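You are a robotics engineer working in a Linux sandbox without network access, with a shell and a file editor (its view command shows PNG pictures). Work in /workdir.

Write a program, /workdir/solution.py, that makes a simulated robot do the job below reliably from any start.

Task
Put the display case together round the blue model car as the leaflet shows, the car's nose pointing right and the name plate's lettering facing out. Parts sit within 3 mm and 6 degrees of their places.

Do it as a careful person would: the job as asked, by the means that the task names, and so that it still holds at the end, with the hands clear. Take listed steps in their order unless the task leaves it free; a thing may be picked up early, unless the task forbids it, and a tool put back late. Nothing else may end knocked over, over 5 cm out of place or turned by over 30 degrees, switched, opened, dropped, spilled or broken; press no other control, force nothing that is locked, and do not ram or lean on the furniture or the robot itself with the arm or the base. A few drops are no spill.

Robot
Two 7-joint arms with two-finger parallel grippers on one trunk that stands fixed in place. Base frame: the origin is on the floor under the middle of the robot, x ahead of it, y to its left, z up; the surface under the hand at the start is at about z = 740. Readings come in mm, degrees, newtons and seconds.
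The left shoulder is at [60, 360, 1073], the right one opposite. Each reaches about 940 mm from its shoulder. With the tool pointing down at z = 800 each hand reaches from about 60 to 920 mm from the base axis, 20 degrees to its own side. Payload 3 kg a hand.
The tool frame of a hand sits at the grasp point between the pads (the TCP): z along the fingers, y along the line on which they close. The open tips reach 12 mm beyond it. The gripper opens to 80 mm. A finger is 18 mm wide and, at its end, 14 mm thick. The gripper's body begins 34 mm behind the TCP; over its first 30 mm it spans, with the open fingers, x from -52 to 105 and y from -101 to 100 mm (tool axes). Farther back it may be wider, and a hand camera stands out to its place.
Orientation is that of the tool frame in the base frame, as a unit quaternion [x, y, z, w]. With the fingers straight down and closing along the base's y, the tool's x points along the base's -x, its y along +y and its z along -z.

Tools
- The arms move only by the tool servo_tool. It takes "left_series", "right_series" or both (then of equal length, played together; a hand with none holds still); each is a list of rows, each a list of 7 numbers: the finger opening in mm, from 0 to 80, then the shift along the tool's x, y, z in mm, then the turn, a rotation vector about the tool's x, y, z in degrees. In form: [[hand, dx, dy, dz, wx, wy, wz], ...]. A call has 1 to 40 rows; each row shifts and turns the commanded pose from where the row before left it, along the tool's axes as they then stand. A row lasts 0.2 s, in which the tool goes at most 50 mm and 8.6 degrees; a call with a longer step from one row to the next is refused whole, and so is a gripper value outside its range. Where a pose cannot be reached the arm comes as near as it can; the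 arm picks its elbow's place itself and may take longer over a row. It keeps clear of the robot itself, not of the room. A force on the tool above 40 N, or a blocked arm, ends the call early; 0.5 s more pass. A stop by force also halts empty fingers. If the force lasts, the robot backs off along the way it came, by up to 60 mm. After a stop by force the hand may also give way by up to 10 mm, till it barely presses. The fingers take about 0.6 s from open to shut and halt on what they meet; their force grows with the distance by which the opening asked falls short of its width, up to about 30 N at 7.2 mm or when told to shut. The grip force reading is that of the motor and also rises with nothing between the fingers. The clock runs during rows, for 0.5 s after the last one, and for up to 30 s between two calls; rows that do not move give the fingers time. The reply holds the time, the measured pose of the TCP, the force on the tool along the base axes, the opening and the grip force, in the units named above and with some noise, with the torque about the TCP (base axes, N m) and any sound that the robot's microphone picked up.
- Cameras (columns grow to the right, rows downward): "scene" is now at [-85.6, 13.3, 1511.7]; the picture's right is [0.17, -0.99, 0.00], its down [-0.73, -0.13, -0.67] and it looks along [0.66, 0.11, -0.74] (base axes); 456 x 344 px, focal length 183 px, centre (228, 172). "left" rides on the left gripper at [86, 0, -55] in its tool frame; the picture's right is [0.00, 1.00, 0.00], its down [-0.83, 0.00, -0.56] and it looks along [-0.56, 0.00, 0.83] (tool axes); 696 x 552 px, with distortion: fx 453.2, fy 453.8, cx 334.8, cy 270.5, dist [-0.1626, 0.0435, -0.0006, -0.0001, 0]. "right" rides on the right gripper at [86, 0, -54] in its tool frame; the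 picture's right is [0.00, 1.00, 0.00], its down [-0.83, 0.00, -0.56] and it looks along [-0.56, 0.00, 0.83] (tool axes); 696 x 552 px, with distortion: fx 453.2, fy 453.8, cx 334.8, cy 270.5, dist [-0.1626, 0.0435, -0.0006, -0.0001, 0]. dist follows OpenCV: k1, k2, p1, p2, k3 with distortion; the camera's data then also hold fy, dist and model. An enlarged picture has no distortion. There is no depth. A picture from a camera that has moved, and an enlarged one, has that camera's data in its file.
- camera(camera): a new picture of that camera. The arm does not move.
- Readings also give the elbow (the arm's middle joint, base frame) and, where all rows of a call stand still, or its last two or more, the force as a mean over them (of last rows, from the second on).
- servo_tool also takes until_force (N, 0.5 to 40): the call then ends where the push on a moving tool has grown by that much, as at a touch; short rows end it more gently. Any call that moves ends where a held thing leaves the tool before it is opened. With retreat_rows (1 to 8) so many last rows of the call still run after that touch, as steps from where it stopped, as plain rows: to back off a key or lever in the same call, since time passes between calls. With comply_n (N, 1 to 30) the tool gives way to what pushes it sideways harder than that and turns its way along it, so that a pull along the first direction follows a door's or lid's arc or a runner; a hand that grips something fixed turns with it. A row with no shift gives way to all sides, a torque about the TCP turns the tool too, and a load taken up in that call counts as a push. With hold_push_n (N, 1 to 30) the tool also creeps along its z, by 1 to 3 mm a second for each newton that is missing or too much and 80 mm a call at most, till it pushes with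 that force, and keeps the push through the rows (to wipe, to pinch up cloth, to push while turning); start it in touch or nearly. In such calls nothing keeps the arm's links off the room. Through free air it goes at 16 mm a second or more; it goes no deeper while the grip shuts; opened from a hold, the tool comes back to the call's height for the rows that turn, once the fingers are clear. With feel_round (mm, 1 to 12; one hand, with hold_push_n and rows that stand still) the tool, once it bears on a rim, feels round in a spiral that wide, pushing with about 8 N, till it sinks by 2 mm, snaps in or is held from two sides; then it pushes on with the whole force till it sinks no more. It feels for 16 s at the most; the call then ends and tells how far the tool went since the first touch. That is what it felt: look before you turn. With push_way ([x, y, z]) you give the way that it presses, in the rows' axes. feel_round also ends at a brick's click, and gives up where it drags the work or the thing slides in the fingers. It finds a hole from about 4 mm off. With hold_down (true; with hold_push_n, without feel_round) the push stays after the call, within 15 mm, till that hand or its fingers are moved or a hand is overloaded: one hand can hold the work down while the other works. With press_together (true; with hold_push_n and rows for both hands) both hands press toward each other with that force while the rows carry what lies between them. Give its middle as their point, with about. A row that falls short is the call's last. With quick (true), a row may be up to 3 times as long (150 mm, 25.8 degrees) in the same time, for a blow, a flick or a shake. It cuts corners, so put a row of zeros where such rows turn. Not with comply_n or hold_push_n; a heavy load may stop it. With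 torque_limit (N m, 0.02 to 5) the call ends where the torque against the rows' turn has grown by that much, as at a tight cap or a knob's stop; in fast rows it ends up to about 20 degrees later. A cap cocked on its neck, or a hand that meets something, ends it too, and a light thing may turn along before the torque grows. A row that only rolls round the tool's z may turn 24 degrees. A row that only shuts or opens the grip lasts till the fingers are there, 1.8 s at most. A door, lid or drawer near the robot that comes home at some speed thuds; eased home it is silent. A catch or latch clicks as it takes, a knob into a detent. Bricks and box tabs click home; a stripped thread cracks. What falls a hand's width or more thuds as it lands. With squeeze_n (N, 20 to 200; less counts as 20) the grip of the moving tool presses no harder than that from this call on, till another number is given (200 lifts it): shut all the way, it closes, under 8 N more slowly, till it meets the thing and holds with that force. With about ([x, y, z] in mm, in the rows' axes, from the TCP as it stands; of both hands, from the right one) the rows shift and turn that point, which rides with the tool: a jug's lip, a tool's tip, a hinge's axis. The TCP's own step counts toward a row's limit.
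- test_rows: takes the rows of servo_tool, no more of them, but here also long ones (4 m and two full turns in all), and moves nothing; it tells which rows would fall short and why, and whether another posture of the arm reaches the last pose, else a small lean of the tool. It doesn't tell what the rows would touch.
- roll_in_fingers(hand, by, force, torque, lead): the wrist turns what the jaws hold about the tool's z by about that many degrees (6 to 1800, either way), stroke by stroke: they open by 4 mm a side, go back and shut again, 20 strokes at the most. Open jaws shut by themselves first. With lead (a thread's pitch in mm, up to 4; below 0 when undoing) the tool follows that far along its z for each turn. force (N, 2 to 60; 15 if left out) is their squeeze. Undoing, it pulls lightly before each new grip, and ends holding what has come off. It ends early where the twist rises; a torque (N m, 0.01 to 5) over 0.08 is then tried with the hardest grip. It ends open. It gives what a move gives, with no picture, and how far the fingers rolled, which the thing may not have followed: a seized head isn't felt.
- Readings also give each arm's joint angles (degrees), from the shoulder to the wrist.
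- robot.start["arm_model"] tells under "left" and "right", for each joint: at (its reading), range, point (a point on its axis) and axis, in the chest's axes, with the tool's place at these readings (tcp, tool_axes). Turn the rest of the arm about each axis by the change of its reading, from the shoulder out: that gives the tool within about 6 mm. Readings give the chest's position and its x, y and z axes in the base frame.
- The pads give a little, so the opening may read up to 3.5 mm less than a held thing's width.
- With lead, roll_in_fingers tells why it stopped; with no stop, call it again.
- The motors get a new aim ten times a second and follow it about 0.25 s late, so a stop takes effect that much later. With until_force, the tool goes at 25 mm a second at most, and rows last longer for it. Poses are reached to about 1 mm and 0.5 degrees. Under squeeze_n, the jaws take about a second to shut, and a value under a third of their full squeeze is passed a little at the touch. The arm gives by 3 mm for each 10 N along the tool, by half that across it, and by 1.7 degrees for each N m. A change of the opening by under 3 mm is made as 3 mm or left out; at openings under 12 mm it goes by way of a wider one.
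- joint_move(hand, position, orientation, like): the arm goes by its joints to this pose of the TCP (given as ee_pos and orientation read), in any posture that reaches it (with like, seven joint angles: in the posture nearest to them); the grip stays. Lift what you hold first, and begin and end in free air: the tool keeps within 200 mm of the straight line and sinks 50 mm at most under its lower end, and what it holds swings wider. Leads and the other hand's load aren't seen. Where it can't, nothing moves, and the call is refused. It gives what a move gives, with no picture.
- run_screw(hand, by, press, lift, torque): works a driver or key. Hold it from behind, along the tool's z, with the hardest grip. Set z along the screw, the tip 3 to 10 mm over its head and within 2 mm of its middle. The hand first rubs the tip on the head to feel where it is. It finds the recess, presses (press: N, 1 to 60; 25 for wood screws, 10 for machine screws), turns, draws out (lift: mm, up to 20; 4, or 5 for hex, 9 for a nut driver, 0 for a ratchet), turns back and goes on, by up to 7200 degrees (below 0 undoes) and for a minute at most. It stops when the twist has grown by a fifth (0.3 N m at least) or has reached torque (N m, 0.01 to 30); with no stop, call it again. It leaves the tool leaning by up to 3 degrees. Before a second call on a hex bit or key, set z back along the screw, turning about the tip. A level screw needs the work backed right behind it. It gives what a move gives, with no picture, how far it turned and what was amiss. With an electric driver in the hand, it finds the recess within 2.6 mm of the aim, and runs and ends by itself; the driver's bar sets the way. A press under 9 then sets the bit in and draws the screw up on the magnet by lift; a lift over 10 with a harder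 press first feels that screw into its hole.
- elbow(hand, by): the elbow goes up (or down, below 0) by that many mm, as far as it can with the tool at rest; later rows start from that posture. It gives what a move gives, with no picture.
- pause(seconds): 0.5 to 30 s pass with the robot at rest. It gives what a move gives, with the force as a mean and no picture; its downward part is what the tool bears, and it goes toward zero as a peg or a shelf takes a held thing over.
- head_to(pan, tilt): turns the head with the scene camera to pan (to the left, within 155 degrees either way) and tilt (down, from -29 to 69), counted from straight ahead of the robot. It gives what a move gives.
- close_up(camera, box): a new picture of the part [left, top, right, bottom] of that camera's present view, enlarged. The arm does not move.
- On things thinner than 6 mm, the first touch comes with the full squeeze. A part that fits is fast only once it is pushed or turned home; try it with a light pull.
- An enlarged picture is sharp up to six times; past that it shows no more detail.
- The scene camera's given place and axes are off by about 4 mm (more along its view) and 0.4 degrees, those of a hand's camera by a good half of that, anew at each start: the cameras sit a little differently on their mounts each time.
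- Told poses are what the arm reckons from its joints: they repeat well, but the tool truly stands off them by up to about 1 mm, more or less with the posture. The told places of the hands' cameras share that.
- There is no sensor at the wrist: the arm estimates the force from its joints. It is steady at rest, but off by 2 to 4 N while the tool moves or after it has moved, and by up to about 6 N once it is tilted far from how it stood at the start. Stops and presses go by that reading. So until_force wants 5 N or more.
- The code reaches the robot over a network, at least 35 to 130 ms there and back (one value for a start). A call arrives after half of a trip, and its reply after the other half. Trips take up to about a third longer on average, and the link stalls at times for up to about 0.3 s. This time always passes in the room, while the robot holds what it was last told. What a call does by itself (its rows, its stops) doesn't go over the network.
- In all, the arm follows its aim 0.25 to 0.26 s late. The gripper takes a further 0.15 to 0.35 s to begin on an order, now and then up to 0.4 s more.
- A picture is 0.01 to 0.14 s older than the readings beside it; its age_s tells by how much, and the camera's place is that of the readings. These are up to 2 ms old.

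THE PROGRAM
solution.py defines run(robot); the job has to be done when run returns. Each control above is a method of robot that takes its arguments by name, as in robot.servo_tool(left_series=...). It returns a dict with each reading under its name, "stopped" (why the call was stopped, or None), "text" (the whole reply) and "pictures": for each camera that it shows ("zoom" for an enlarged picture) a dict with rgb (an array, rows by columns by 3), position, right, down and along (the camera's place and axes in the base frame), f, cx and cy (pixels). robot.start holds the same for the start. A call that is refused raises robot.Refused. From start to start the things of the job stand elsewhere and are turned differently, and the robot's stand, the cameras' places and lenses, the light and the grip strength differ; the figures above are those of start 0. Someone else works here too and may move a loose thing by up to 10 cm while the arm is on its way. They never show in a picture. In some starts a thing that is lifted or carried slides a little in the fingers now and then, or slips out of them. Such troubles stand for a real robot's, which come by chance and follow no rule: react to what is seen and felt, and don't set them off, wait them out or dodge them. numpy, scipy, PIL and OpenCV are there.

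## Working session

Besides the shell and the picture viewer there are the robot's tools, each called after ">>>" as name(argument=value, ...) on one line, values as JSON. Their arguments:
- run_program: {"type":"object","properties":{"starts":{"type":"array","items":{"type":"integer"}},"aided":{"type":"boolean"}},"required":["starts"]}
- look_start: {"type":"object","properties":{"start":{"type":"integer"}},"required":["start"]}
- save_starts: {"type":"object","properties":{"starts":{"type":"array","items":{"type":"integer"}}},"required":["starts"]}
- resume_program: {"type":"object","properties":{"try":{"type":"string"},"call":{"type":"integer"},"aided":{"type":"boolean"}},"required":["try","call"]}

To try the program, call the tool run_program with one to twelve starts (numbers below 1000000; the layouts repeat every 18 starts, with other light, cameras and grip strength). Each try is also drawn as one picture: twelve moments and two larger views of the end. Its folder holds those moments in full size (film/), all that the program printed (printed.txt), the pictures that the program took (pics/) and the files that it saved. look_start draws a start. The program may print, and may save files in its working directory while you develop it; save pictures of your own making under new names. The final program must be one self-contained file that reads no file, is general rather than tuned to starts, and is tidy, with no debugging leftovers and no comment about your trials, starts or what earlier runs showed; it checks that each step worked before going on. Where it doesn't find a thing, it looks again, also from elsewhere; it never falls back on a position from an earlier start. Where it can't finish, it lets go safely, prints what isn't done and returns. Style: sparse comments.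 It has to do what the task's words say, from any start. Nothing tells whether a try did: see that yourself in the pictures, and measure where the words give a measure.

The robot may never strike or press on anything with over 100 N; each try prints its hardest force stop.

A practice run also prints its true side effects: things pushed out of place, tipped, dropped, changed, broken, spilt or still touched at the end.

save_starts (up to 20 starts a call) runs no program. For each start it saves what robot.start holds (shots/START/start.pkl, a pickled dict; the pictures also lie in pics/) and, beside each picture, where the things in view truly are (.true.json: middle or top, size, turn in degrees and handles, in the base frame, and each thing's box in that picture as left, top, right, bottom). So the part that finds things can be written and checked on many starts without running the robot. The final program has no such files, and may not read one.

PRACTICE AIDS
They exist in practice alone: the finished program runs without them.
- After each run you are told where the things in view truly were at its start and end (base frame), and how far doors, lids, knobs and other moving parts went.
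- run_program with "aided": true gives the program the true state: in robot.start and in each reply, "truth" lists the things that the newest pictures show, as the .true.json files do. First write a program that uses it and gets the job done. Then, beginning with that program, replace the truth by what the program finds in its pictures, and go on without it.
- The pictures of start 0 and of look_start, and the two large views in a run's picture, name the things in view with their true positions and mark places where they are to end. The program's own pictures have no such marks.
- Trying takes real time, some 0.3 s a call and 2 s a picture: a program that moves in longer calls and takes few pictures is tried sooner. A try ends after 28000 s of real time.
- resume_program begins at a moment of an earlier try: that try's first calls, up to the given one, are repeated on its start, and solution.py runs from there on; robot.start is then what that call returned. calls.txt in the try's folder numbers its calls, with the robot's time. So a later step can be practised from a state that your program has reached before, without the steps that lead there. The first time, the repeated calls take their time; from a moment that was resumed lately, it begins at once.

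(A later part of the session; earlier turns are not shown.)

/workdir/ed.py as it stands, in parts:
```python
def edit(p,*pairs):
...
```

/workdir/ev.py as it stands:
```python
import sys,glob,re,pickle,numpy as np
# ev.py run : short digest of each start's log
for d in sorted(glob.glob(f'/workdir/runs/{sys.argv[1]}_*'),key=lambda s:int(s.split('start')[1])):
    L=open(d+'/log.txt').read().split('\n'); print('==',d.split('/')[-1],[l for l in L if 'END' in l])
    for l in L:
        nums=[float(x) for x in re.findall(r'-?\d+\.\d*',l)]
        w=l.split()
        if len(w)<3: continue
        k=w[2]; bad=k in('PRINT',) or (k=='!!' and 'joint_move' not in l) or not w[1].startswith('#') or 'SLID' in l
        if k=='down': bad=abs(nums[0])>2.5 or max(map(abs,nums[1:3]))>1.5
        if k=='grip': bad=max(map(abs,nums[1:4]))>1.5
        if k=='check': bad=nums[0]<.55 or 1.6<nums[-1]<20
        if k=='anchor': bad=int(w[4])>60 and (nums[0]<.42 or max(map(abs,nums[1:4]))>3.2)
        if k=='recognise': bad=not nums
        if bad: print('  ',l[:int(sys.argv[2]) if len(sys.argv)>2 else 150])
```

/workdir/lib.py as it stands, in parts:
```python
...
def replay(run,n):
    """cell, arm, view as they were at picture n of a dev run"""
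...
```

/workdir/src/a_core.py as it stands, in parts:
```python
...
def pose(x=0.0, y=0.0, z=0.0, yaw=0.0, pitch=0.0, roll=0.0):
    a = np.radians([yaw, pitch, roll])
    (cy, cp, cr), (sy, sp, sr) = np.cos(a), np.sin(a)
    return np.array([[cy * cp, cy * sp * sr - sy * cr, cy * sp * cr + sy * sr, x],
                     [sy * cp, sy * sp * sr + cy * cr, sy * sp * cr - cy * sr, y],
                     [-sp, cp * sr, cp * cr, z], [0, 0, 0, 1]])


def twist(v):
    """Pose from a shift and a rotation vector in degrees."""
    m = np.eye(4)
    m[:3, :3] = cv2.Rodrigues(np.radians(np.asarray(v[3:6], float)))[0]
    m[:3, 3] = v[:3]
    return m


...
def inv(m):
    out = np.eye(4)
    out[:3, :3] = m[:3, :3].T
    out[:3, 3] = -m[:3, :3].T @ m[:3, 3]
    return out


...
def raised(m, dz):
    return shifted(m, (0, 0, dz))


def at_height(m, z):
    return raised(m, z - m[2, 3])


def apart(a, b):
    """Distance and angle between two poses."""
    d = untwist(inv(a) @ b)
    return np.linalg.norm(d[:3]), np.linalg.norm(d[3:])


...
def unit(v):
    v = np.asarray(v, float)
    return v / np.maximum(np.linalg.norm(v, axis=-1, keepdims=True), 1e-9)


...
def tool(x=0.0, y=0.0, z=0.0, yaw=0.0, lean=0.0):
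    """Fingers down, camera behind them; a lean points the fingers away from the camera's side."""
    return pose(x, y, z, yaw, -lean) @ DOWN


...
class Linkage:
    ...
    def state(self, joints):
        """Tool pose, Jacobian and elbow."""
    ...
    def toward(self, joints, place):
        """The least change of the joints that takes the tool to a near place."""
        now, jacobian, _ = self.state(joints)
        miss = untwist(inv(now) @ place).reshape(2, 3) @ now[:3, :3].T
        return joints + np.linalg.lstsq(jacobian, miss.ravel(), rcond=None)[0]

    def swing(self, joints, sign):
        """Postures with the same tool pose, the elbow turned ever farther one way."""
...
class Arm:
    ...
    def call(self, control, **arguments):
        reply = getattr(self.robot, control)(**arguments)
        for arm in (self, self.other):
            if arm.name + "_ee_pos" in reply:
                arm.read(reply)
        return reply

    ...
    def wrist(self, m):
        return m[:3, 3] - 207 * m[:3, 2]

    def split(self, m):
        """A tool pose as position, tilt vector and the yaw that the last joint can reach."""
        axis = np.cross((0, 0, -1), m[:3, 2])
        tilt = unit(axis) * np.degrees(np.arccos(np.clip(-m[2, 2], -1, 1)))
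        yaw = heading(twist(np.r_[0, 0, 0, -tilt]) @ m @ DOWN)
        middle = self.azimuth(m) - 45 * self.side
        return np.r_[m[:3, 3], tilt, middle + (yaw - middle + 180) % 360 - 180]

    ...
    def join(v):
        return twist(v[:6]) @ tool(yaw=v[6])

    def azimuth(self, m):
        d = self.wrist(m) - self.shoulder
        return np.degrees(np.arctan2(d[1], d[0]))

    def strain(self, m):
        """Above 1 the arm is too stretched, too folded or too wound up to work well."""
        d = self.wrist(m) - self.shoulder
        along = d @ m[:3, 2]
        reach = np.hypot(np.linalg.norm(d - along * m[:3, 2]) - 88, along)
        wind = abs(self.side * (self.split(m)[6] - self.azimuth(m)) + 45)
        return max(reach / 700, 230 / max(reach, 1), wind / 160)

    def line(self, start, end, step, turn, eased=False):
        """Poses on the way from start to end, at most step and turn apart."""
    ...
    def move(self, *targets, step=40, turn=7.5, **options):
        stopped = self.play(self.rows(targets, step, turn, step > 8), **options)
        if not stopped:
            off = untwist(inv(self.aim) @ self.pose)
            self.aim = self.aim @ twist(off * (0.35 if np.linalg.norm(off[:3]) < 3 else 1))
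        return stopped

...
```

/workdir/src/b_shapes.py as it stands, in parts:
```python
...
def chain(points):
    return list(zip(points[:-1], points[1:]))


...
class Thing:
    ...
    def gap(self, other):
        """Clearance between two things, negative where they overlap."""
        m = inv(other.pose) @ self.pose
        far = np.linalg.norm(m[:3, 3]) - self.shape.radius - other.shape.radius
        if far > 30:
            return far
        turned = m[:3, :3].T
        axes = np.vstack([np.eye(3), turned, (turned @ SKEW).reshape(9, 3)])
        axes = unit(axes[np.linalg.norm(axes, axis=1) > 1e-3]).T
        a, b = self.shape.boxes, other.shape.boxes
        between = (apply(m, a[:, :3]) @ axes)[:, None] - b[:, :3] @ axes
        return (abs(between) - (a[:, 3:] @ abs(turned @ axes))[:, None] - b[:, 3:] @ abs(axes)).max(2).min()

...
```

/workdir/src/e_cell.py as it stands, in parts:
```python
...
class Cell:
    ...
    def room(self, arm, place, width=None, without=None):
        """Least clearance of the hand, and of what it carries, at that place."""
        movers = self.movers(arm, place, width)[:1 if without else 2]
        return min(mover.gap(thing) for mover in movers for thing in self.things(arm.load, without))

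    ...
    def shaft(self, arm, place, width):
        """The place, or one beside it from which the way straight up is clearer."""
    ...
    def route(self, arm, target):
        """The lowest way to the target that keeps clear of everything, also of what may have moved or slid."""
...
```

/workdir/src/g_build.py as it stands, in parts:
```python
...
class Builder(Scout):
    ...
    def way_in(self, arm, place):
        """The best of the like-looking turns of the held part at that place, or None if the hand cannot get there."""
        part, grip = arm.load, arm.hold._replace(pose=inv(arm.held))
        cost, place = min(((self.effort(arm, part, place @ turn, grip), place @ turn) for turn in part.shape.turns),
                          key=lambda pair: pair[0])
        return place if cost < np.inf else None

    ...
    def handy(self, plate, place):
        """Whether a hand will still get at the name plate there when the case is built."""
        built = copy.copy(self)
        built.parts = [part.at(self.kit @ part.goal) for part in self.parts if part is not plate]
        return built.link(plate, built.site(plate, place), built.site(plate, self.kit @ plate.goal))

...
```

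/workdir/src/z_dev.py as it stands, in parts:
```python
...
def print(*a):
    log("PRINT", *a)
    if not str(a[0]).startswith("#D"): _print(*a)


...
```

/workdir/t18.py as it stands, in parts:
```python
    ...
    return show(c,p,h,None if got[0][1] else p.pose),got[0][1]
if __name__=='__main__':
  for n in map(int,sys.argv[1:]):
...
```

```bash
cd /workdir && python3 ev.py 026 170 | grep -v "did not turn" | head -70; grep -h "joint_move" runs/026_start7/log.txt | head -3 | cut -c1-330; grep -h follow runs/026_start7/log.txt | head -3; cat runs/026_start7/calls.txt | cut -c1-260 | tail -6
```

```text
== 026_start1 [' 281 #44 END elbow -372.90 cpu 53.65']
     58 #10 PRINT no clear way for the left hand
     58 #10 PRINT no clear way for the left hand
     58 #10 PRINT no clear way for the left hand
    217 #34 PRINT no clear way for the right hand
    242 #38 PRINT no clear way for the right hand
    261 #42 PRINT no clear way for the right hand
    261 #42 PRINT no clear way for the right hand
    261 #42 PRINT no clear way for the right hand
    261 #42 PRINT no clear way for the right hand
    261 #42 PRINT Stopped: the car could not be brought to its place
    281 #44 PRINT Not done: car, long pane, long pane, short pane, short pane, lid, name plate
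== 026_start3 [' 268 #45 END elbow -427.10 cpu 35.96']
     44 #9 PRINT the name plate is not where it was
    160 #27 PRINT no clear way for the right hand
    228 #39 PRINT no clear way for the right hand
    228 #39 PRINT no clear way for the right hand
    228 #39 PRINT no clear way for the right hand
    228 #39 PRINT no clear way for the right hand
    228 #39 PRINT no clear way for the right hand
    254 #43 PRINT no clear way for the right hand
    254 #43 PRINT Stopped: the car could not be brought to its place
    268 #45 PRINT Not done: car, long pane, long pane, short pane, short pane, lid, name plate
== 026_start4 [' 175 #26 END elbow -392.00 cpu 29.99']
    148 #26 !! servo_tool right None ['right hand out of reach, approached as far as the arm can: row 10 (row 10: the arm is stretched; short by 8.0 mm and 0.0 degrees)'] [ 
    148 #26 PRINT the right arm fell short
    149 #26 !! servo_tool right None ['right hand out of reach, approached as far as the arm can: row 1 (row 1: the arm is stretched; short by 4.0 mm and 0.0 degrees)'] [ 76
    149 #26 PRINT the right arm fell short
    159 #26 PRINT Stopped: the corner post could not be brought to its place
    175 #26 PRINT Not done: corner post, corner post, car, long pane, long pane, short pane, short pane, lid, name plate
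== 026_start7 ['  13 #0 END elbow -323.20 cpu 1.29']
     13 #0 PRINT Not done: corner post, corner post, corner post, corner post, car, long pane, long pane, short pane, short pane, lid, name plate
== 026_start9 [' 356 #59 END elbow -415.80 cpu 45.28']
    137 #21 down True 18.55 [-0.58 -0.25 18.55 -0.09 0.14 0.07] [-2.4 -1.7 -0.2]
    138 #21 PRINT the corner post did not go home
    199 #33 PRINT no clear way for the right hand
    199 #33 PRINT no clear way for the right hand
    199 #33 PRINT no clear way for the right hand
    229 #38 PRINT no clear way for the left hand
    229 #38 PRINT no clear way for the left hand
    229 #38 PRINT no clear way for the left hand
    261 #43 PRINT no clear way for the right hand
    261 #43 PRINT no clear way for the right hand
    292 #48 PRINT no clear way for the left hand
    292 #48 PRINT no clear way for the left hand
    325 #53 PRINT no clear way for the right hand
    325 #53 PRINT Stopped: the corner post could not be brought to its place
    329 #54 inspect corner post 106 [0.31] [-1.81 1.74 5.43 -0.74 -1.36 0.64] [0. 0. 0.] SLID
    335 #56 inspect corner post 166 [0.15 0.64] [-0.56 -0.42 -5.15 1.33 -4.19 -0.19] [-0.15 -1.3 0.17] SLID
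    356 #59 PRINT Not done: corner post, car, long pane, long pane, short pane, short pane, lid, name plate
== 026_start16 [' 108 #10 END elbow -359.90 cpu 43.56']
     59 #10 PRINT no clear way for the right hand
     59 #10 PRINT no clear way for the right hand
     59 #10 PRINT no clear way for the right hand
     85 #10 !! servo_tool right None ["right hand out of reach, approached as far as the arm can: row 2 (row 2: the arm would meet the robot's body; short by 5.0 mm and 0.0 
     85 #10 PRINT the right arm fell short
     85 #10 PRINT Stopped: the name plate could not be brought to its place
    108 #10 PRINT Not done: corner post, corner post, corner post, corner post, car, long pane, long pane, short pane, short pane, lid, name plate
   1 #0 !! joint_move right None [] [ 479.1 -74.5 1018.7] [ 29.8 -3.4 4.4 130.8 0.3 52.5 34. ]
   6 #0 !! joint_move right None [] [ 479.1 -74.5 1018.7] [ 29.8 -3.4 4.4 130.8 0.3 52.5 34. ]
   7 #0 !! joint_move right None [] [ 479.1 -74.5 1018.7] [ 29.8 -3.4 4.4 130.8 0.3 52.5 34. ]
   0 #0 follow right 5 -16.54 (32.20 32.20) 2 [ 29.8 -3.4 4.4 130.8 0.3 52.5 34. ]
   4 #0 follow right 5 -16.54 (32.20 32.20) 2 [ 29.8 -3.4 4.4 130.8 0.3 52.5 34. ]
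   6 #0 follow right 5 -16.54 (32.20 32.20) 2 [ 29.8 -3.4 4.4 130.8 0.3 52.5 34. ]
5 7.9 s joint_move
6 9.1 s joint_move
7 10.4 s joint_move
8 11.6 s joint_move
9 12.8 s joint_move
10 12.9 s camera
```

```bash
cd /workdir && grep -h "joint_move" runs/026_start{1,3,9,4,16}/log.txt | cut -c1-160 | head -40; grep -h "follow" runs/026_start{1,3,9,4,16}/log.txt | cut -c1-160 | head -30
```

```text
   1 #0 !! joint_move right None [] [ 405.9 -59.9 1060.7] [ 21.6 -15.4 18.4 136.3 5.7 58.5 36.5]
 202 #32 !! joint_move left None [] [412.17 4.95 874.16] [ 46.1 11.3 -0.7 137.6 0.7 31.2 44.4]
 203 #32 !! joint_move left None [] [412.17 4.85 874.36] [ 35.4 11.4 9.6 137.6 -3.3 31.2 47.2]
 252 #40 !! joint_move right None [] [ 517.3 -353.7 822.8] [ 28.9 15.9 -25.1 143.9 -20.5 24.1 -66.4]
 141 #21 !! joint_move right None [] [ 429.1 -375.1 1022. ] [ 4.7 -28.2 -7. 154.4 -4.1 53.9 0.8]
 151 #26 !! joint_move right None [] [ 762.1 -96.4 1149.3] [ 19. 52. 5.2 27.2 -4.1 100.7 -68.9]
 152 #26 !! joint_move right None [] [ 761.7 -96.4 1148.6] [ 19.1 52.1 5.1 27. -4.1 100.9 -68.9]
 153 #26 !! joint_move right None [] [ 761.8 -96.3 1148.3] [ 19. 52. 5.4 27.3 -4.3 100.7 -68.8]
 154 #26 !! joint_move right None [] [ 761.9 -96.2 1147.5] [ 18.7 52.1 6.2 27.2 -5. 100.8 -68.7]
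 156 #26 !! joint_move right None [] [ 761.5 -95.8 1147.4] [ 19.6 51.1 3.3 29. -2.6 100. -69.1]
 157 #26 !! joint_move right None [] [ 761.5 -95.9 1147.2] [ 19.5 52.5 3.9 26.5 -3.2 101.2 -69. ]
 159 #26 !! joint_move right None [] [ 761.3 -96.1 1147.3] [ 19.5 51.6 3.6 28.2 -2.9 100.4 -69. ]
 161 #26 !! joint_move right None [] [ 761.8 -96. 1147.2] [ 19. 51.5 5.2 28.3 -4.1 100.3 -68.8]
 164 #26 !! joint_move right None [] [ 761.5 -96.3 1147.2] [ 18.1 51.4 8. 28.8 -6.3 100.2 -68.3]
 167 #26 !! joint_move right None [] [ 761.6 -96.5 1147.7] [ 18. 51.2 8. 29. -6.3 100.1 -68.3]
 171 #26 !! joint_move right None [] [ 761.8 -96.6 1147.7] [ 18.3 51.9 7.4 27.8 -5.9 100.6 -68.5]
 172 #26 !! joint_move right None [] [ 761.8 -96.8 1147.7] [ 18.5 52.5 7.1 26.5 -5.7 101.2 -68.6]
 173 #26 !! joint_move right None [] [ 762. -96.7 1147.3] [ 18.5 52.5 7.1 26.6 -5.7 101.1 -68.6]
 174 #26 !! joint_move right None [] [ 762. -96.9 1147.2] [ 18. 52.1 8.6 27.5 -6.9 100.8 -68.3]
  70 #10 !! joint_move right None [] [379.2 223.7 786. ] [ 63.3 42.2 -0.7 102.6 -25.8 31.9 -90.8]
  71 #10 !! joint_move right None [] [379.4 222.6 785.7] [ 70.6 42.5 -8.3 103.2 -16.8 30.2 -96.4]
  72 #10 !! joint_move right None [] [379.2 222.6 785.4] [ 77.6 43.4 -15.5 103.6 -7.3 29.3 -102.4]
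  73 #10 !! joint_move right None [] [379.2 223.5 785.9] [ 86.9 45.8 -24.9 103.5 6.6 29.3 -111.3]
  74 #10 !! joint_move right None [] [379.2 223.6 785.7] [ 90.2 47.1 -28.4 103.4 12. 29.7 -114.8]
  75 #10 !! joint_move right None [] [379.9 223.3 786.1] [ 98.2 51.2 -36.9 102.3 25.5 32.3 -123.3]
   0 #0 follow right 6 -6.94 (18.30 18.30) 1 [ 31. -14.8 9.5 136.3 2.9 58.4 38.7]
  38 #8 follow right 12 0.42 (0.42 0.42) 0 [ 16.7 6.8 -8.6 138.6 1.7 34.6 -113.1]
 201 #32 follow left 14 -628.22 (5.58 -645.24) 2 [ 56.8 11.5 -11.1 137.6 4.7 31.3 41.5]
 251 #40 follow right 3 0.24 (10.91 10.91) 1 [ 21. 15.2 -17.9 143.5 -25.2 24.9 -63.1]
 139 #21 follow right 12 -23.60 (5.58 -48.53) 1 [ -4.4 -28.2 2. 154.7 1.2 53.7 -3.5]
 149 #26 follow right 20 -59.86 (52645.31 158.41) 4 [ 19.2 52.8 4.7 25.8 -3.8 101.3 -69. ]
 152 #26 follow right 20 -155.18 (4216.76 78.17) 2 [ 19.1 52.1 5.1 27. -4.1 100.9 -68.9]
 153 #26 follow right 20 -173.24 (10640.19 136.93) 8 [ 19. 52. 5.4 27.3 -4.3 100.7 -68.8]
 154 #26 follow right 20 -125.81 (3052.70 110.68) 3 [ 18.7 52.1 6.2 27.2 -5. 100.8 -68.7]
 156 #26 follow right 20 -152.71 (93.31 -203.37) 3 [ 19.6 51.1 3.3 29. -2.6 100. -69.1]
 157 #26 follow right 20 -234.62 (5811.55 103.36) 4 [ 19.5 52.5 3.9 26.5 -3.2 101.2 -69. ]
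 159 #26 follow right 10 -199.82 (93.22 -269.44) 2 [ 19.5 51.6 3.6 28.2 -2.9 100.4 -69. ]
 161 #26 follow right 10 -211.84 (91.22 -271.90) 2 [ 19. 51.5 5.2 28.3 -4.1 100.3 -68.8]
 164 #26 follow right 10 -263.33 (62.41 -276.69) 4 [ 18.1 51.4 8. 28.8 -6.3 100.2 -68.3]
 167 #26 follow right 8 -265.04 (41.34 -278.61) 3 [ 18. 51.2 8. 29. -6.3 100.1 -68.3]
 171 #26 follow right 11 -177.55 (29434.17 164.58) 3 [ 18.3 51.9 7.4 27.8 -5.9 100.6 -68.5]
 172 #26 follow right 11 -261.27 (5881.26 19.25) 4 [ 18.5 52.5 7.1 26.5 -5.7 101.2 -68.6]
 173 #26 follow right 11 -150.25 (93522.01 19.87) 1 [ 18.5 52.5 7.1 26.6 -5.7 101.1 -68.6]
  59 #10 follow right 36 -187.66 (57.35 -74.62) 6 [ 57.3 42.5 5.7 102. -32.8 33.7 -86.8]
  85 #10 follow right 12 -191.81 (51.88 -139.67) 6 [141.7 55.8 -61.1 141.5 50.2 -33.1 26.8]
  85 #10 follow right 12 -191.81 (51.88 -139.67) 6 [141.7 55.8 -61.1 141.5 50.2 -33.1 26.8]
  85 #10 follow right 12 -191.81 (51.88 -139.67) 6 [141.7 55.8 -61.1 141.5 50.2 -33.1 26.8]
  85 #10 follow right 12 -191.81 (51.88 -139.67) 6 [141.7 55.8 -61.1 141.5 50.2 -33.1 26.8]
  85 #10 follow right 12 -191.81 (51.88 -139.67) 6 [141.7 55.8 -61.1 141.5 50.2 -33.1 26.8]
  85 #10 follow right 12 -191.81 (51.88 -139.67) 6 [141.7 55.8 -61.1 141.5 50.2 -33.1 26.8]
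  85 #10 follow right 12 -191.81 (51.88 -139.67) 6 [141.7 55.8 -61.1 141.5 50.2 -33.1 26.8]
  85 #10 follow right 12 -191.81 (51.88 -139.67) 6 [141.7 55.8 -61.1 141.5 50.2 -33.1 26.8]
  85 #10 follow right 12 -191.81 (51.88 -139.67) 6 [141.7 55.8 -61.1 141.5 50.2 -33.1 26.8]
  85 #10 follow right 12 -191.81 (51.88 -139.67) 6 [141.7 55.8 -61.1 141.5 50.2 -33.1 26.8]
  85 #10 follow right 22 -117.29 (251.11 37.02) 8 [141.7 55.8 -61.1 141.5 50.2 -33.1 26.8]
```

```bash
cd /workdir && ls; ls runs | tail -30; cat lib.py; cat ed.py; cat tr.py
```

```text
__pycache__
aid.py
build.sh
dev.py
e.py
ed.py
ev.py
geo.py
ih.py
k1.py
k2.py
lib.py
mont.py
pics
refine.py
runs
sh.py
shots
solution.py
src
start0
t1.py
t10.py
t11.py
t12.py
t13.py
t14.py
t15.py
t16.py
t17.py
t18.py
t19.py
t2.py
t20.py
t21.py
t22.py
t3.py
t4.py
t5.py
t6.py
t7.py
t8.py
t9.py
tab.py
tab2.py
tmp
tr.py
v.py
014_start1
015_start0
016_start0
017_start0
018_start0
019_start14
019_start16
019_start2
019_start4
019_start7
019_start9
020_start4
021_start14
021_start16
021_start2
021_start4
021_start7
021_start9
022_start4
022_start7
022_start9
023_start7
024_start7
025_start7
026_start1
026_start16
026_start3
026_start4
026_start7
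026_start9
import glob,pickle,sys,time,os
for _f in sorted(glob.glob('/workdir/src/[a-y]_*.py')): exec(compile(open(_f).read(),_f,'exec'))
np.set_printoptions(precision=2,suppress=True,linewidth=200)
def ld(f): return pickle.load(open(glob.glob(f)[0],'rb'))
def truth(p,name): return [t for t in p['truth'] if name in t['name']]
def draw(view,things,sc=2,crop=None,col=(0,0,255),gain=1.4,im=None):
    if im is None:
        im=cv2.resize((255*(np.clip(view.rgb,0,255)/255)**(1/gain)).astype(np.uint8)[...,::-1],None,fx=sc,fy=sc,interpolation=cv2.INTER_CUBIC)
    for t in things:
        e=t.shape.edges; P=apply(t.pose,e[:,:3]); s=view.shows(P,t); uv=(view.pixels(P[s])+.5)*sc-.5
        for u,v in uv: cv2.circle(im,(int(round(u*16)),int(round(v*16))),12,col,-1,cv2.LINE_AA,4)
    if crop is not None: im=im[int(crop[1]*sc):int(crop[3]*sc),int(crop[0]*sc):int(crop[2]*sc)]
    return im
def save(name,ims,cols=2,flip=True):
    h=max(i.shape[0] for i in ims); w=max(i.shape[1] for i in ims)
    ims=[np.pad(i[::-1,::-1] if flip else i,((0,h-i.shape[0]),(0,w-i.shape[1]),(0,0))) for i in ims]
    while len(ims)%cols: ims.append(np.zeros_like(ims[0]))
    cv2.imwrite(name,np.vstack([np.hstack(ims[i:i+cols]) for i in range(0,len(ims),cols)]))
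def hand_of(p): return Thing(hand_shape(round(p['width'])),p['tool'])
def mount_of(p):
    v=View(p); rel=inv(v.told)@p['tool']
    f=Fit([(v,Thing(PADS,p['tool']))],lambda x:[inv(twist(x))@rel],[2,2,4,.1,.1,.15]); return twist(f.x),f
def view_of(p,m):
    v=View(p,m); v.hands=[Thing(hand_shape(round(w)),T) for T,w in p['arms'].values()] if 'arms' in p else []; return v
def log(*a): print(*a)
class _R: pass
def replay(run,n):
    """cell, arm, view as they were at picture n of a dev run"""
    d=pickle.load(open(glob.glob(f'/workdir/runs/{run}*/v{n:03d}.pkl')[0],'rb')); d['rgb']=cv2.imdecode(d['rgb'],1)
    r=_R(); r.start=pickle.load(open('/workdir/shots/0/start.pkl','rb')); c=Builder(r,kit_parts()); c.lay_out(d['kit'])
    for p,(m,s) in zip(c.parts,d['parts']): p.pose,p.seated=m,s
    for a in c.arms:
        a.pose,a.width=d['arms'][a.name]; a.aim=a.pose; a.grip=a.width
        if a.name==d['arm']: arm=a
    arm.mount,arm.offset,arm.white,arm.held=d['mount'],d['offset'],d['white'],d['held']
    arm.load=None if d['load'] is None else c.parts[d['load']]
    arm.call=lambda *a,**k:{'pictures':{arm.name:d}}
    c.d=d
    return c,arm
def keep(*a): pass
def label(im,t,flip=True):
    im=np.ascontiguousarray(im[::-1,::-1]); cv2.putText(im,t,(4,18),0,.6,(0,0,255),2); return im
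def edit(p,*pairs):
    p='/workdir/src/'+p; s=open(p).read()
    for a,b in pairs:
        if isinstance(a,tuple):
            i=s.index(a[0]); j=s.index(a[1],i) if a[1] else len(s); s=s[:i]+b+s[j:]
        else:
            assert a in s,(p,a); s=s.replace(a,b)
    open(p,'w').write(s)
from lib import *
# tr.py RUN name n... : truth of things relative to belief
run=sys.argv[1]
for n in map(int,sys.argv[3:]):
    c,a=replay(run,n); d=c.d
    print(n,d['arm'],[(np.round(np.array(t['centre'])-c.kit[:3,3],1).tolist(),t['yaw'],t['tilt']) for t in d['truth'] if sys.argv[2] in t['name']],'| belief',[np.round(apply(inv(c.kit),p.pose[:3,3]),1).tolist() for p in c.parts if sys.argv[2].split()[0] in p.name and p.pose is not None and not p.seated])
```

```bash
cd /workdir && grep -v "anchor\|!!" runs/026_start1/log.txt | sed -n '8,26p' | cut -c1-150; echo ...; grep -v "anchor\|!!" runs/026_start1/log.txt | tail -28 | cut -c1-150; echo; grep -v "anchor\|!!" runs/026_start9/log.txt | sed -n '/#21 /,/#38 PRINT/p' | cut -c1-150 | tail -22
```

```text
  32 #7 recognise name plate ([0.87] 1.00 0.06 -0.11) [ 42.97 169.79 -13.11 179.98 -2.68 -0. ]
  38 #8 recognise name plate ([0.88 0.92] 0.73 0.06 0.34) [ 42.88 170.05 -12.65 179.97 -2.75 -0.01]
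  38 #8 evidence [-1.94 -0.06 1.94 0.06]
  38 #8 plan name plate left 1.22 2.10 [477.55 285.69 763.82 -0.01 0. 0. -1.72]
  38 #8 follow right 12 0.42 (0.42 0.42) 0 [ 16.7 6.8 -8.6 138.6 1.7 34.6 -113.1]
  51 #9 pick name plate left 87 [0.95] [ 0.05 -0.22 -0.11 0.03 -0. 0.08]
  52 #10 pick name plate left 173 [0.94 0.93] [-0.22 -0.07 -0.44 0.01 -0.03 -0.01]
  56 #10 grip 11.90 [-0.02 -0.12 0.17 -0.04 -0.12 -0.09]
  58 #10 PRINT no clear way for the left hand
  58 #10 PRINT no clear way for the left hand
  58 #10 PRINT no clear way for the left hand
  87 #11 inspect name plate 58 [0.86] [-0.6 0.15 -0.39 -0.16 0.26 -0.09] [0. 0. 0.] 
  89 #11 hover [0.53 0.18 0.3 ]
  91 #11 down True 0.32 [-0.14 -0.26 0.32 0.17 -0. 0.16] [0.7 0.3 1. ]
  95 #12 check 87 0.96 [-0.52 0.28 0.23 -0.09 -0.11 0.13] 289.11
  95 #12 plan corner post left 0.39 0.00 [614.69 205.04 819.97 -0. -0. -0. -89.97]
 100 #13 pick corner post left 98 [0.85] [-0.12 0.11 0.25 -0.02 -0.1 -0.13]
 101 #14 pick corner post left 192 [0.85 0.69] [-0.57 0.07 -0.62 -0.02 -0.01 -0.06]
 105 #14 grip 14.00 [ 0.02 -0.14 0.22 0.34 0.03 0.2 ]
...
 226 #35 hover [1.05 1.11 0.63]
 229 #35 down True 0.06 [ 0.24 0.12 0.06 0.1 0.07 -0.21] [ 1.1 -0.9 0.5]
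 233 #36 check 226 0.76 [-0.32 -0.59 0.22 -0.02 -0.03 -0.06] 483.60
 233 #36 plan car right 0.38 1.00 [ 516.65 -367.6 775.69 -15.02 -0.02 -0. 89.97]
 234 #37 pick car right 230 [0.8] [ 0.05 -0.28 -0.38 -0.01 0. -0.02]
 236 #38 pick car right 424 [0.8 0.75] [-0.01 0.03 0.18 0.01 -0.01 0.01]
 240 #38 grip 77.20 [-0.1 -0.01 0.18 0.05 0.01 -0.04]
 242 #38 PRINT no clear way for the right hand
 243 #39 inspect car 137 [0.76] [ 0.08 0.52 0.06 -0.11 -0.18 0.04] [0. 0. 0.] 
 245 #39 hover [0.34 0.27 0.25]
 247 #39 down True -0.40 [-0.47 0.42 -0.4 0.06 0.23 -0.07] [ 0.2 -0.6 -0.2]
 251 #40 check 230 0.79 [ 0.29 0.02 -0.21 -0.04 -0.03 -0.02] 483.08
 251 #40 plan car right 0.42 1.00 [ 517.27 -366.98 775.27 14.96 -0.03 0. 90.01]
 251 #40 follow right 3 0.24 (10.91 10.91) 1 [ 21. 15.2 -17.9 143.5 -25.2 24.9 -63.1]
 254 #41 pick car right 226 [0.73] [ 1.22 0.61 0.64 -0.02 0.03 0.05]
 256 #42 pick car right 454 [0.73 0.71] [-0.08 0.01 -0.09 0.01 0.04 0.01]
 260 #42 grip 76.40 [-0.23 0.09 0.05 -0.28 0.12 -0.18]
 261 #42 PRINT no clear way for the right hand
 261 #42 PRINT no clear way for the right hand
 261 #42 PRINT no clear way for the right hand
 261 #42 PRINT no clear way for the right hand
 261 #42 PRINT Stopped: the car could not be brought to its place
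 268 #43 inspect car 225 [0.58] [0.13 0.28 0.58 0.2 0.44 0.74] [0. 0. 0.] 
 271 #43 hover [0.54 0.23 0.34]
 273 #43 down True -0.53 [ 0.39 -0.14 -0.53 -0.22 -0.01 -0.15] [ 1.2 -0.6 1.4]
 276 #44 check 226 0.73 [-0.39 -0.55 0.19 -0.03 0.07 0.72] 483.55
 281 #44 PRINT Not done: car, long pane, long pane, short pane, short pane, lid, name plate
 281 #44 END elbow -372.90 cpu 53.65

 179 #29 inspect corner post 88 [0.76] [-1.2 0.26 -0.93 -0.02 -0.38 0.08] [0. 0. 0.] 
 180 #30 inspect corner post 88 [0.74] [-0.34 0.12 0.53 0.03 0.25 -0.02] [0. 0. 0.] 
 182 #30 hover [0.46 0.4 0.48]
 184 #30 down True 0.65 [-0.03 -0.13 0.65 -0.03 0.24 -0.15] [ 0.4 1.3 -0.3]
 189 #31 check 96 0.85 [-0.11 -0.18 0.12 0.08 -0.42 -0.23] 0.24
 189 #31 plan corner post right 0.21 0.00 [615.27 5.15 820.41 -0. -0. -0. -0.01]
 191 #32 pick corner post right 98 [0.85] [-0.43 0.58 -0.28 -0.05 -0.03 0.03]
 193 #33 pick corner post right 190 [0.85 0.81] [ 0. -0.26 0.39 -0.03 -0.07 0.01]
 197 #33 grip 14.10 [ 0.4 -0.01 0.56 -0.08 -0.36 -0.33]
 199 #33 PRINT no clear way for the right hand
 199 #33 PRINT no clear way for the right hand
 199 #33 PRINT no clear way for the right hand
 203 #34 inspect corner post 87 [0.77] [ 0.08 -0.42 1.04 0.26 0.46 -0.17] [0. 0. 0.] 
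 205 #35 inspect corner post 87 [0.76] [-0.68 0.96 -1.44 -0.15 -0.14 0.36] [0. 0. 0.] 
 206 #35 hover [0.67 0.45 0.58]
 209 #35 down True 0.25 [-0.52 -0.04 0.25 -0.11 -0.14 0.16] [ 0.5 0.8 -0.3]
 214 #36 check 96 0.84 [-0.27 -0.32 -0.05 -0.07 -0.35 0.1 ] 225.05
 214 #36 plan corner post left 0.21 0.00 [614.83 4.87 820.36 -0.07 -0.35 -0. 0.09]
 221 #37 pick corner post left 97 [0.85] [ 0.05 0.05 -0.28 0.01 -0. 0.14]
 223 #38 pick corner post left 212 [0.85 0.81] [-0.24 0.13 0.14 0.08 0.01 0.27]
 227 #38 grip 14.10 [ 0.05 0.14 -0.57 -0.32 -0.01 -0.08]
 229 #38 PRINT no clear way for the left hand
```

```bash
cd /workdir && cat > t23.py <<'E'
from lib import *
def setup(run,n,name,idx=0):
    c,arm=replay(run,n)
    part=[p for p in c.parts if p.name==name and not p.seated][idx]
    at=arm.pose@pose(z=24)
    grip=min(part.shape.grips,key=lambda g:sum(apart(part.pose@g.pose,at)))
    arm.load,arm.held,arm.hold,arm.hold_width=part,inv(grip.pose),grip,grip.width
    arm.pose=arm.aim=raised(part.pose@grip.pose,30); arm.width=grip.width; arm.grip=0
    part.pose=arm.pose@arm.held
    for a in c.arms: a.camera=inv(a.pose)@a.pose@pose(86,0,-55)
    return c,arm,part
if __name__=='__main__':
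  for run,n,name in (('026_start1',42,'car'),('026_start9',33,'corner post'),('026_start4',26,'corner post'),('026_start3',39,'car')):
    c,arm,part=setup(run,n,name)
    place=c.way_in(arm,c.kit@part.goal); target=raised(place,part.entry+30)@inv(arm.held)
    width=None; start=arm.aim
    leave,enter=c.shaft(arm,start,width),c.shaft(arm,target,width)
    print(run,arm.split(start),arm.split(target),'leave',leave[:3,3]-start[:3,3],'enter',enter[:3,3]-target[:3,3],c.room(arm,start),c.room(arm,target))
    for z in max(start[2,3],target[2,3])+np.arange(0,300,40):
        up,over=at_height(leave,z),at_height(enter,z)
        mn=lambda way:min(c.room(arm,m) for a,b in chain(way) for m in arm.line(a,b,20,10))
        print('  ',z.round(),np.array([c.room(arm,up),c.room(arm,over),mn([up,over]),mn([start,leave,up]),mn([over,enter,target]),arm.strain(up),arm.strain(over)]))
E
python3 t23.py
```

```text
026_start1 [ 518.5  -366.36  805.9    14.93    0.02    0.     90.06] [466.74 112.36 844.47  15.     0.01   0.    90.03] leave [0. 0. 0.] enter [0. 0. 0.] 20.320524444432564 8.39999999999999
   844.0 [ 41.49   8.4  -14.59  20.32   8.4    0.61   0.71]
   884.0 [41.49  8.4   7.95 20.32  8.4   0.61  0.71]
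   924.0 [41.49 34.05 30.73 20.32  8.4   0.61  0.71]
   964.0 [41.49 32.73 30.36 20.32  8.4   0.6   0.72]
   1004.0 [41.49 55.95 30.17 20.32  8.4   0.58  0.73]
   1044.0 [41.49 33.85 30.46 20.32  8.4   0.59  0.74]
   1084.0 [40.8  40.79 30.18 20.32  8.4   0.62  0.76]
   1124.0 [41.49 56.63 30.3  20.32  8.4   0.65  0.79]
026_start9 [614.82   5.75 850.13  -0.05  -0.03  -0.     0.02] [413.25 -94.81 872.41  -0.    -0.    -0.    -0.01] leave [0. 0. 0.] enter [0. 0. 0.] 11.711721980760124 30.0
   872.0 [30.48 30.   19.52 11.71 30.    0.82  0.65]
   912.0 [42.25 32.48 26.8  11.71 30.    0.83  0.64]
   952.0 [57.36 35.78 32.49 11.71 30.    0.83  0.63]
   992.0 [75.46 36.7  31.44 11.71 30.    0.84  0.61]
   1032.0 [44.59 64.4  31.2  11.71 30.    0.86  0.59]
   1072.0 [38.92 46.02 32.75 11.71 30.    0.87  0.59]
   1112.0 [33.25 56.06 31.69 11.71 30.    0.9   0.62]
   1152.0 [33.14 33.81 30.07 11.71 30.    0.92  0.65]
026_start4 [765.23 -94.65 850.36   0.03  -0.01   0.    90.11] [ 671.63 -144.54  872.64    0.     -0.      0.      0.13] leave [0. 0. 0.] enter [0. 0. 0.] 11.710554495899174 30.0
   873.0 [34.   30.   30.   11.71 30.    0.95  0.8 ]
   913.0 [36.29 38.93 32.28 11.71 30.    0.95  0.8 ]
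   953.0 [52.04 64.   32.45 11.71 30.    0.96  0.81]
   993.0 [89.98 31.51 31.51 11.71 30.    0.97  0.82]
   1033.0 [31.11 55.42 34.58 11.71 30.    0.98  0.84]
   1073.0 [40.21 46.02 30.62 11.71 30.    1.    0.85]
   1113.0 [38.34 36.53 32.3  11.71 30.    1.01  0.87]
   1153.0 [40.17 36.51 36.51 11.71 30.    1.04  0.9 ]
026_start3 [ 695.82 -342.91  810.11    5.28   -0.82    0.     80.34] [616.67  13.16 844.75   0.     0.     0.    90.01] leave [0. 0. 0.] enter [0. 0. 0.] 22.432218403850776 8.400000000000006
   845.0 [ 37.76   8.4  -30.54  22.43   8.4    0.78   0.83]
   885.0 [43.54  8.4   7.23 22.43  8.4   0.78  0.83]
   925.0 [35.3  34.05 30.45 22.43  8.4   0.78  0.84]
   965.0 [30.61 47.71 32.45 22.43  8.4   0.79  0.84]
   1005.0 [41.15 55.95 30.   22.43  8.4   0.8   0.86]
   1045.0 [52.91 33.22 32.39 22.43  8.4   0.82  0.87]
   1085.0 [58.62 40.79 33.08 22.43  8.4   0.84  0.89]
   1125.0 [89.64 56.63 30.51 22.43  8.4   0.86  0.91]
```

```bash
cd /workdir && cat > e.py <<'E'
np.set_printoptions(precision=1, suppress=True, linewidth=200)
def run(robot):
    l, r = Arm(robot, "left"), Arm(robot, "right")
    l.other, r.other = r, l
    def jm(q):
        told = r.aim
        t0=r.joints.copy()
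        rep = r.call("joint_move", hand="right", position=told[:3, 3].tolist(), like=q.tolist(), orientation=Rotation.from_matrix(told[:3, :3]).as_quat().tolist())
        print("like", q[:3], r.links.state(q)[2], "got", r.joints[:3], np.array(r.elbow), round(rep["time"],1))
    for place in (None, tool(560,-200,930,0), tool(450,-250,960,60), tool(700,-100,900,0,15)):
        if place is not None: r.move(place)
        print("at", r.joints, np.array(r.elbow))
        for sign in (1,-1):
            sw = r.links.swing(r.joints, sign)
            for k in (0,1,3):
                if k < len(sw): jm(sw[k])
E
cat src/a_core.py src/b_shapes.py e.py > solution.py
```

```text
(no output)
```

>>> run_program(starts=[7], aided=true)

```text
start 7: the program ran to its end; ended at 38 s after 27 calls; force stops 0; side effects: none; picture: runs/027_start7/film.png
truly, at the start (base frame, mm): slotted corner post middle [615.0, 205.0, 793.0], turned -90.0 degrees; slotted corner post middle [615.0, 155.0, 793.0], turned -90.0 degrees; slotted corner post middle [615.0, 105.0, 793.0], turned -90.0 degrees; slotted corner post middle [615.0, 55.0, 793.0], turned -90.0 degrees; blue model car middle [471.0, -256.0, 769.0], turned 47.0 degrees; long clear pane middle [490.0, -60.0, 784.0], turned 0.0 degrees; long clear pane middle [490.0, -100.0, 784.0], turned 0.0 degrees; short clear pane middle [602.0, 300.0, 784.0], turned 0.0 degrees; short clear pane middle [602.0, 260.0, 784.0], turned 0.0 degrees; clear case lid middle [486.0, 481.0, 765.0], turned 144.0 degrees; name plate middle [440.0, 283.0, 759.0], turned 0.0 degrees; case plinth middle [457.0, 115.0, 765.0], turned -90.0 degrees; display case project board middle [510.0, 105.0, 754.0], turned -90.0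 degrees; display case leaflet middle [826.0, 168.0, 873.0], turned -101.0 degrees
truly, at the end (base frame, mm): slotted corner post middle [615.0, 205.0, 793.0], turned -90.0 degrees; slotted corner post middle [615.0, 155.0, 793.0], turned -90.0 degrees; slotted corner post middle [615.0, 105.0, 793.0], turned -90.0 degrees; slotted corner post middle [615.0, 55.0, 793.0], turned -90.0 degrees; blue model car middle [471.0, -256.0, 769.0], turned 47.0 degrees; long clear pane middle [490.0, -60.0, 784.0], turned 0.0 degrees; long clear pane middle [490.0, -100.0, 784.0], turned 0.0 degrees; short clear pane middle [602.0, 300.0, 784.0], turned 0.0 degrees; short clear pane middle [602.0, 260.0, 784.0], turned 0.0 degrees; clear case lid middle [486.0, 481.0, 765.0], turned 144.0 degrees; name plate middle [440.0, 283.0, 759.0], turned 0.0 degrees; display case leaflet middle [826.0, 168.0, 873.0], turned -101.0 degrees; display case project board middle [510.0, 105.0, 754.0], turned -90.0 degrees; case plinth middle [457.0, 115.0, 765.0], turned -90.0 degrees
.5 -3.5 15.6] [ 109.7 -320.1 1392.9] got [29.8 -3.4  4.4] [ 111.9 -323.2 1393.1] 1.1
like [ 7.1 -3.8 26.9] [ 107.4 -316.6 1392.8] got [16.1 -3.6 18. ] [ 108.9 -319.  1392.8] 2.6
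like [-15.5  -5.2  49.2] [ 100.8 -306.6 1392.2] got [-11.7  -4.9  45.6] [ 101.8 -308.2 1393. ] 4.3
like [-0.4 -4.2 34.5] [ 105.2 -313.7 1392.8] got [-2.  -4.2 35.9] [ 104.8 -313.2 1393. ] 5.5
like [10.9 -3.7 23.3] [ 107.9 -317.7 1392.9] got [ 7.7 -3.9 26.4] [ 106.8 -317.  1392.9] 6.7
like [33.6 -3.4  0.8] [ 112.2 -324.  1393. ] got [33.7 -3.4  0.5] [ 111.8 -324.2 1393.1] 8.1
at [ 24.3   7.8  -6.6 131.7   1.4  40.5  16.7] [ 177.  -317.9 1374.9]
like [13.2  7.8  4.5] [ 179.4 -325.5 1374.6] got [16.1  7.7  1.7] [ 179.  -322.9 1375.2] 11.2
like [ 2.   8.  15.6] [ 182.  -333.5 1374.4] got [ 4.3  7.9 13.5] [ 181.  -331.9 1374.9] 12.4
like [-20.    9.8  37.6] [ 188.3 -353.1 1372.9] got [-17.    9.4  34.7] [ 186.9 -350.1 1373.8] 13.8
like [-6.   8.4 23.7] [ 183.8 -339.8 1374.2] got [-6.6  8.5 24.3] [ 184.1 -339.9 1374.1] 15.0
like [ 5.1  7.9 12.7] [ 181.  -331.2 1374.6] got [ 3.9  8.  13.9] [ 180.9 -331.9 1374.9] 16.1
like [27.3  7.8 -9.6] [ 176.  -315.6 1374.7] got [22.6  7.7 -4.9] [ 177.  -319.  1375.2] 17.6
at [ 26.1 -14.7 -10.7 152.8  -3.8  41.9 -41.5] [  65.1 -375.1 1398.9]
like [ 15.6 -14.5   0.2] [  60.8 -359.6 1399.2] got [ 15.4 -14.4   0.3] [  61.  -359.  1399.9] 21.4
like [  5.1 -14.7  11.1] [  56.6 -344.5 1398.8] got [  6.2 -14.6   9.9] [  56.9 -345.9 1399. ] 22.5
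like [-15.6 -16.9  32.5] [  47.4 -310.5 1395.2] got [-16.7 -16.9  33.6] [  47.9 -309.  1394.9] 23.9
like [ -6.5 -15.4  23. ] [  52.8 -326.9 1397.5] got [ -8.  -15.7  24.6] [  52.  -324.  1397.7] 25.1
like [  4.  -14.6  12.2] [  57.2 -342.8 1398.8] got [  4.7 -14.6  11.4] [  57.  -344.1 1398.9] 26.4
like [ 25.  -14.5  -9.6] [  65.6 -372.7 1398.9] got [ 24.4 -14.6  -9. ] [  65.  -372.  1398.9] 27.8
at [ 31.5  31.1  -9.5 105.9  -2.   29.5  25.5] [ 266.  -250.  1301.2]
like [23.  30.7 -0.6] [ 274.2 -269.9 1302.1] got [23.4 30.7 -0.9] [ 274.  -268.9 1301.9] 32.2
like [14.5 31.1  8.5] [ 282.7 -289.9 1301. ] got [15.8 31.   7.1] [ 280.9 -287.1 1302. ] 33.2
like [-2.2 34.3 27. ] [ 300.  -331.9 1292.3] got [-2.5 34.5 27.4] [ 300.8 -333.  1292.2] 34.8
like [ 5.7 32.4 18.1] [ 291.8 -311.1 1297.4] got [ 6.5 32.3 17.3] [ 291.1 -308.8 1298. ] 35.9
like [14.2 31.2  8.9] [ 283.2 -290.5 1300.6] got [13.2 31.3 10. ] [ 283.9 -293.  1301.2] 37.0
like [31.2 31.1 -9.1] [ 266.1 -250.6 1301. ] got [30.3 31.  -8.2] [ 267.  -252.9 1302. ] 38.3
```

```bash
cd /workdir && python3 - <<'E'
from ed import edit
edit('b_shapes.py',("        if far > 30:\n","        if far > 40:\n"))
E
grep -v "anchor" runs/026_start16/log.txt | sed -n '7,14p' | cut -c1-170; cat > t24.py <<'E'
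from t23 import *
c,arm,part=setup('026_start16',10,'name plate')
print(arm.links.middle-arm.links.span,arm.links.middle+arm.links.span)
arm.joints=np.array([57.3,42.5,5.7,102.,-32.8,33.7,-86.8])
for a in c.arms: a.camera=pose(86,0,-55)
print(arm.split(arm.aim))
spots=[s for s in itertools.islice(c.spots(part),400) if c.way_in(arm,s) is not None]
k=0
for s in spots:
    if c.handy(part,s):
        target=raised(c.way_in(arm,s),34)@inv(arm.held)
        way=arm.way(c.route(arm,target),40,10)
        P=np.array(list(itertools.accumulate(way,arm.links.toward,initial=arm.joints)))
        print(arm.split(target),arm.strain(target),len(way),'\n  end',P[-1],'\n  min',P.min(0),'\n  max',P.max(0),arm.links.state(P[-1])[2])
        k+=1
        if k>3: break
E
python3 t24.py
```

```text
  28 #7 recognise name plate ([0.85] 0.65 0.06 -0.05) [-123.61 109.51 -26.05 -67.11 72.54 -72.55]
  35 #8 recognise name plate ([0.85 0.84] 0.71 0.06 0.25) [-123.72 109.32 -25.74 -67.07 72.61 -72.62]
  35 #8 evidence [ 0. -2. 0. 2.]
  35 #8 plan name plate right 1.61 4.10 [377.59 225. 756.06 -1.17 -14.96 -0. 175.54]
  51 #9 pick name plate right 107 [0.81] [-0.09 0.11 -0.03 0.01 0.05 0.06]
  53 #10 pick name plate right 214 [0.81 0.83] [ 0.08 -0.23 -0.1 -0.01 0.06 -0.01]
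  57 #10 grip 75.60 [ 0.27 -0. 0.25 0.01 0.05 0.2 ]
  59 #10 PRINT no clear way for the right hand
[-164.  -99. -164.    6. -164.  -33. -209.] [164.  99. 164. 174. 164. 179. 119.]
[377.5  225.1  786.04  -1.15 -14.91  -0.   175.6 ]
[338.51 230.35 788.74  37.59 -64.9    0.    30.08] 0.703789428614989 29 
  end [  98.54   47.4   -25.69  112.91 -121.47   46.95  171.3 ] 
  min [  54.74   24.97  -33.19  102.   -121.47   17.99  -93.06] 
  max [103.19  47.4   10.06 121.93 -27.26  48.5  171.3 ] [  53.26  -74.77 1232.21]
[338.57 190.35 788.74  37.59 -64.9    0.    30.08] 0.6553730077683614 29 
  end [  95.15   42.73  -21.96  120.72 -126.27   51.97  173.99] 
  min [  54.74   22.71  -30.33  102.   -126.27   17.96  -93.06] 
  max [ 99.02  42.73  10.06 129.7  -27.26  53.5  173.99] [  66.35  -87.6  1253.29]
[337.38 115.18 788.74   0.11 -75.     0.     0.08] 0.7852780434895336 31 
  end [ 98.39  42.08 -21.36 123.16 -89.05  59.74 162.88] 
  min [ 54.74  21.18 -24.41 102.   -89.48  33.7  -93.06] 
  max [100.7   42.5   10.06 131.04 -27.26  62.85 162.88] [  50.4   -89.58 1256.11]
[338.62 150.35 788.74  37.59 -64.9    0.    30.08] 0.6082041949226402 29 
  end [  92.08   38.85  -19.18  128.02 -130.19   56.41  176.54] 
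  min [  54.74   17.74  -28.12  102.   -130.19   17.73  -93.06] 
  max [ 95.24  42.5   10.06 137.08 -27.26  57.92 176.54] [  77.61 -100.18 1270.3 ]
```

```bash
cd /workdir && cat > t25.py <<'E'
from lib import *
c,arm=replay('026_start16',10); arm=c.arms[1]; L=arm.links
rng=np.random.default_rng(0); q0=np.array([24.7,-5.3,5.1,126.0,0.5,59.3,29.4]); m0=L.state(q0)[0]
rows=[]
while len(rows)<250:
    p=[rng.uniform(300,750),rng.uniform(-400,250),rng.uniform(760,860)]; a=rng.uniform(0,2*np.pi); t=rng.uniform(20,80)
    tilt=t*np.array([np.cos(a),np.sin(a),0]); m=arm.join(np.r_[p,tilt,0.]); yaw=arm.azimuth(m)+45; m=arm.join(np.r_[p,tilt,yaw])
    if arm.strain(m)>.95: continue
    up=arm.join(np.r_[arm.wrist(m)-(0,0,207),0,0,0,yaw]); q=q0
    for w in arm.line(m0,up,30,8)+arm.line(up,m,30,4): q=L.toward(q,w)
    if apart(L.state(q)[0],m)[0]>5: continue
    d=unit(arm.wrist(m)-arm.shoulder); R=twist(np.r_[0,0,0,-tilt])[:3,:3]; est=[]
    for k in (0,.3,.5,.7,1.):
        e=R@(d-(0,0,k)); az=np.degrees(np.arctan2(e[1],e[0])); est.append((az-yaw-q[6]+180)%360-180)
    rows.append([t,q[5],q[4],(arm.azimuth(m)-yaw-q[6]+180)%360-180]+est)
r=np.array(rows)
for name,s in (('j6>15',r[:,1]>15),('j6 -33..15',(r[:,1]<=15)&(r[:,1]>-33)),('j6<-33',r[:,1]<=-33)):
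    if s.sum(): print(name,s.sum(),'\n p50',np.percentile(abs(r[s,3:]),50,0),'\n p90',np.percentile(abs(r[s,3:]),90,0),'j5max',abs(r[s,2]).max())
E
python3 t25.py
```

```text
j6>15 162 
 p50 [17.49 17.76  9.53  7.97  6.46  6.57] 
 p90 [43.66 34.82 23.87 18.32 16.68 20.28] j5max 91.44496317189852
j6 -33..15 68 
 p50 [20.84 16.29 18.36 22.33 27.82 42.66] 
 p90 [51.11 33.71 44.05 53.83 69.3  81.37] j5max 49.96260884703905
j6<-33 20 
 p50 [ 11.78  41.52 121.21 138.44 145.25 164.18] 
 p90 [ 18.48 122.89 165.86 176.85 175.96 175.79] j5max 39.129890941119754
```

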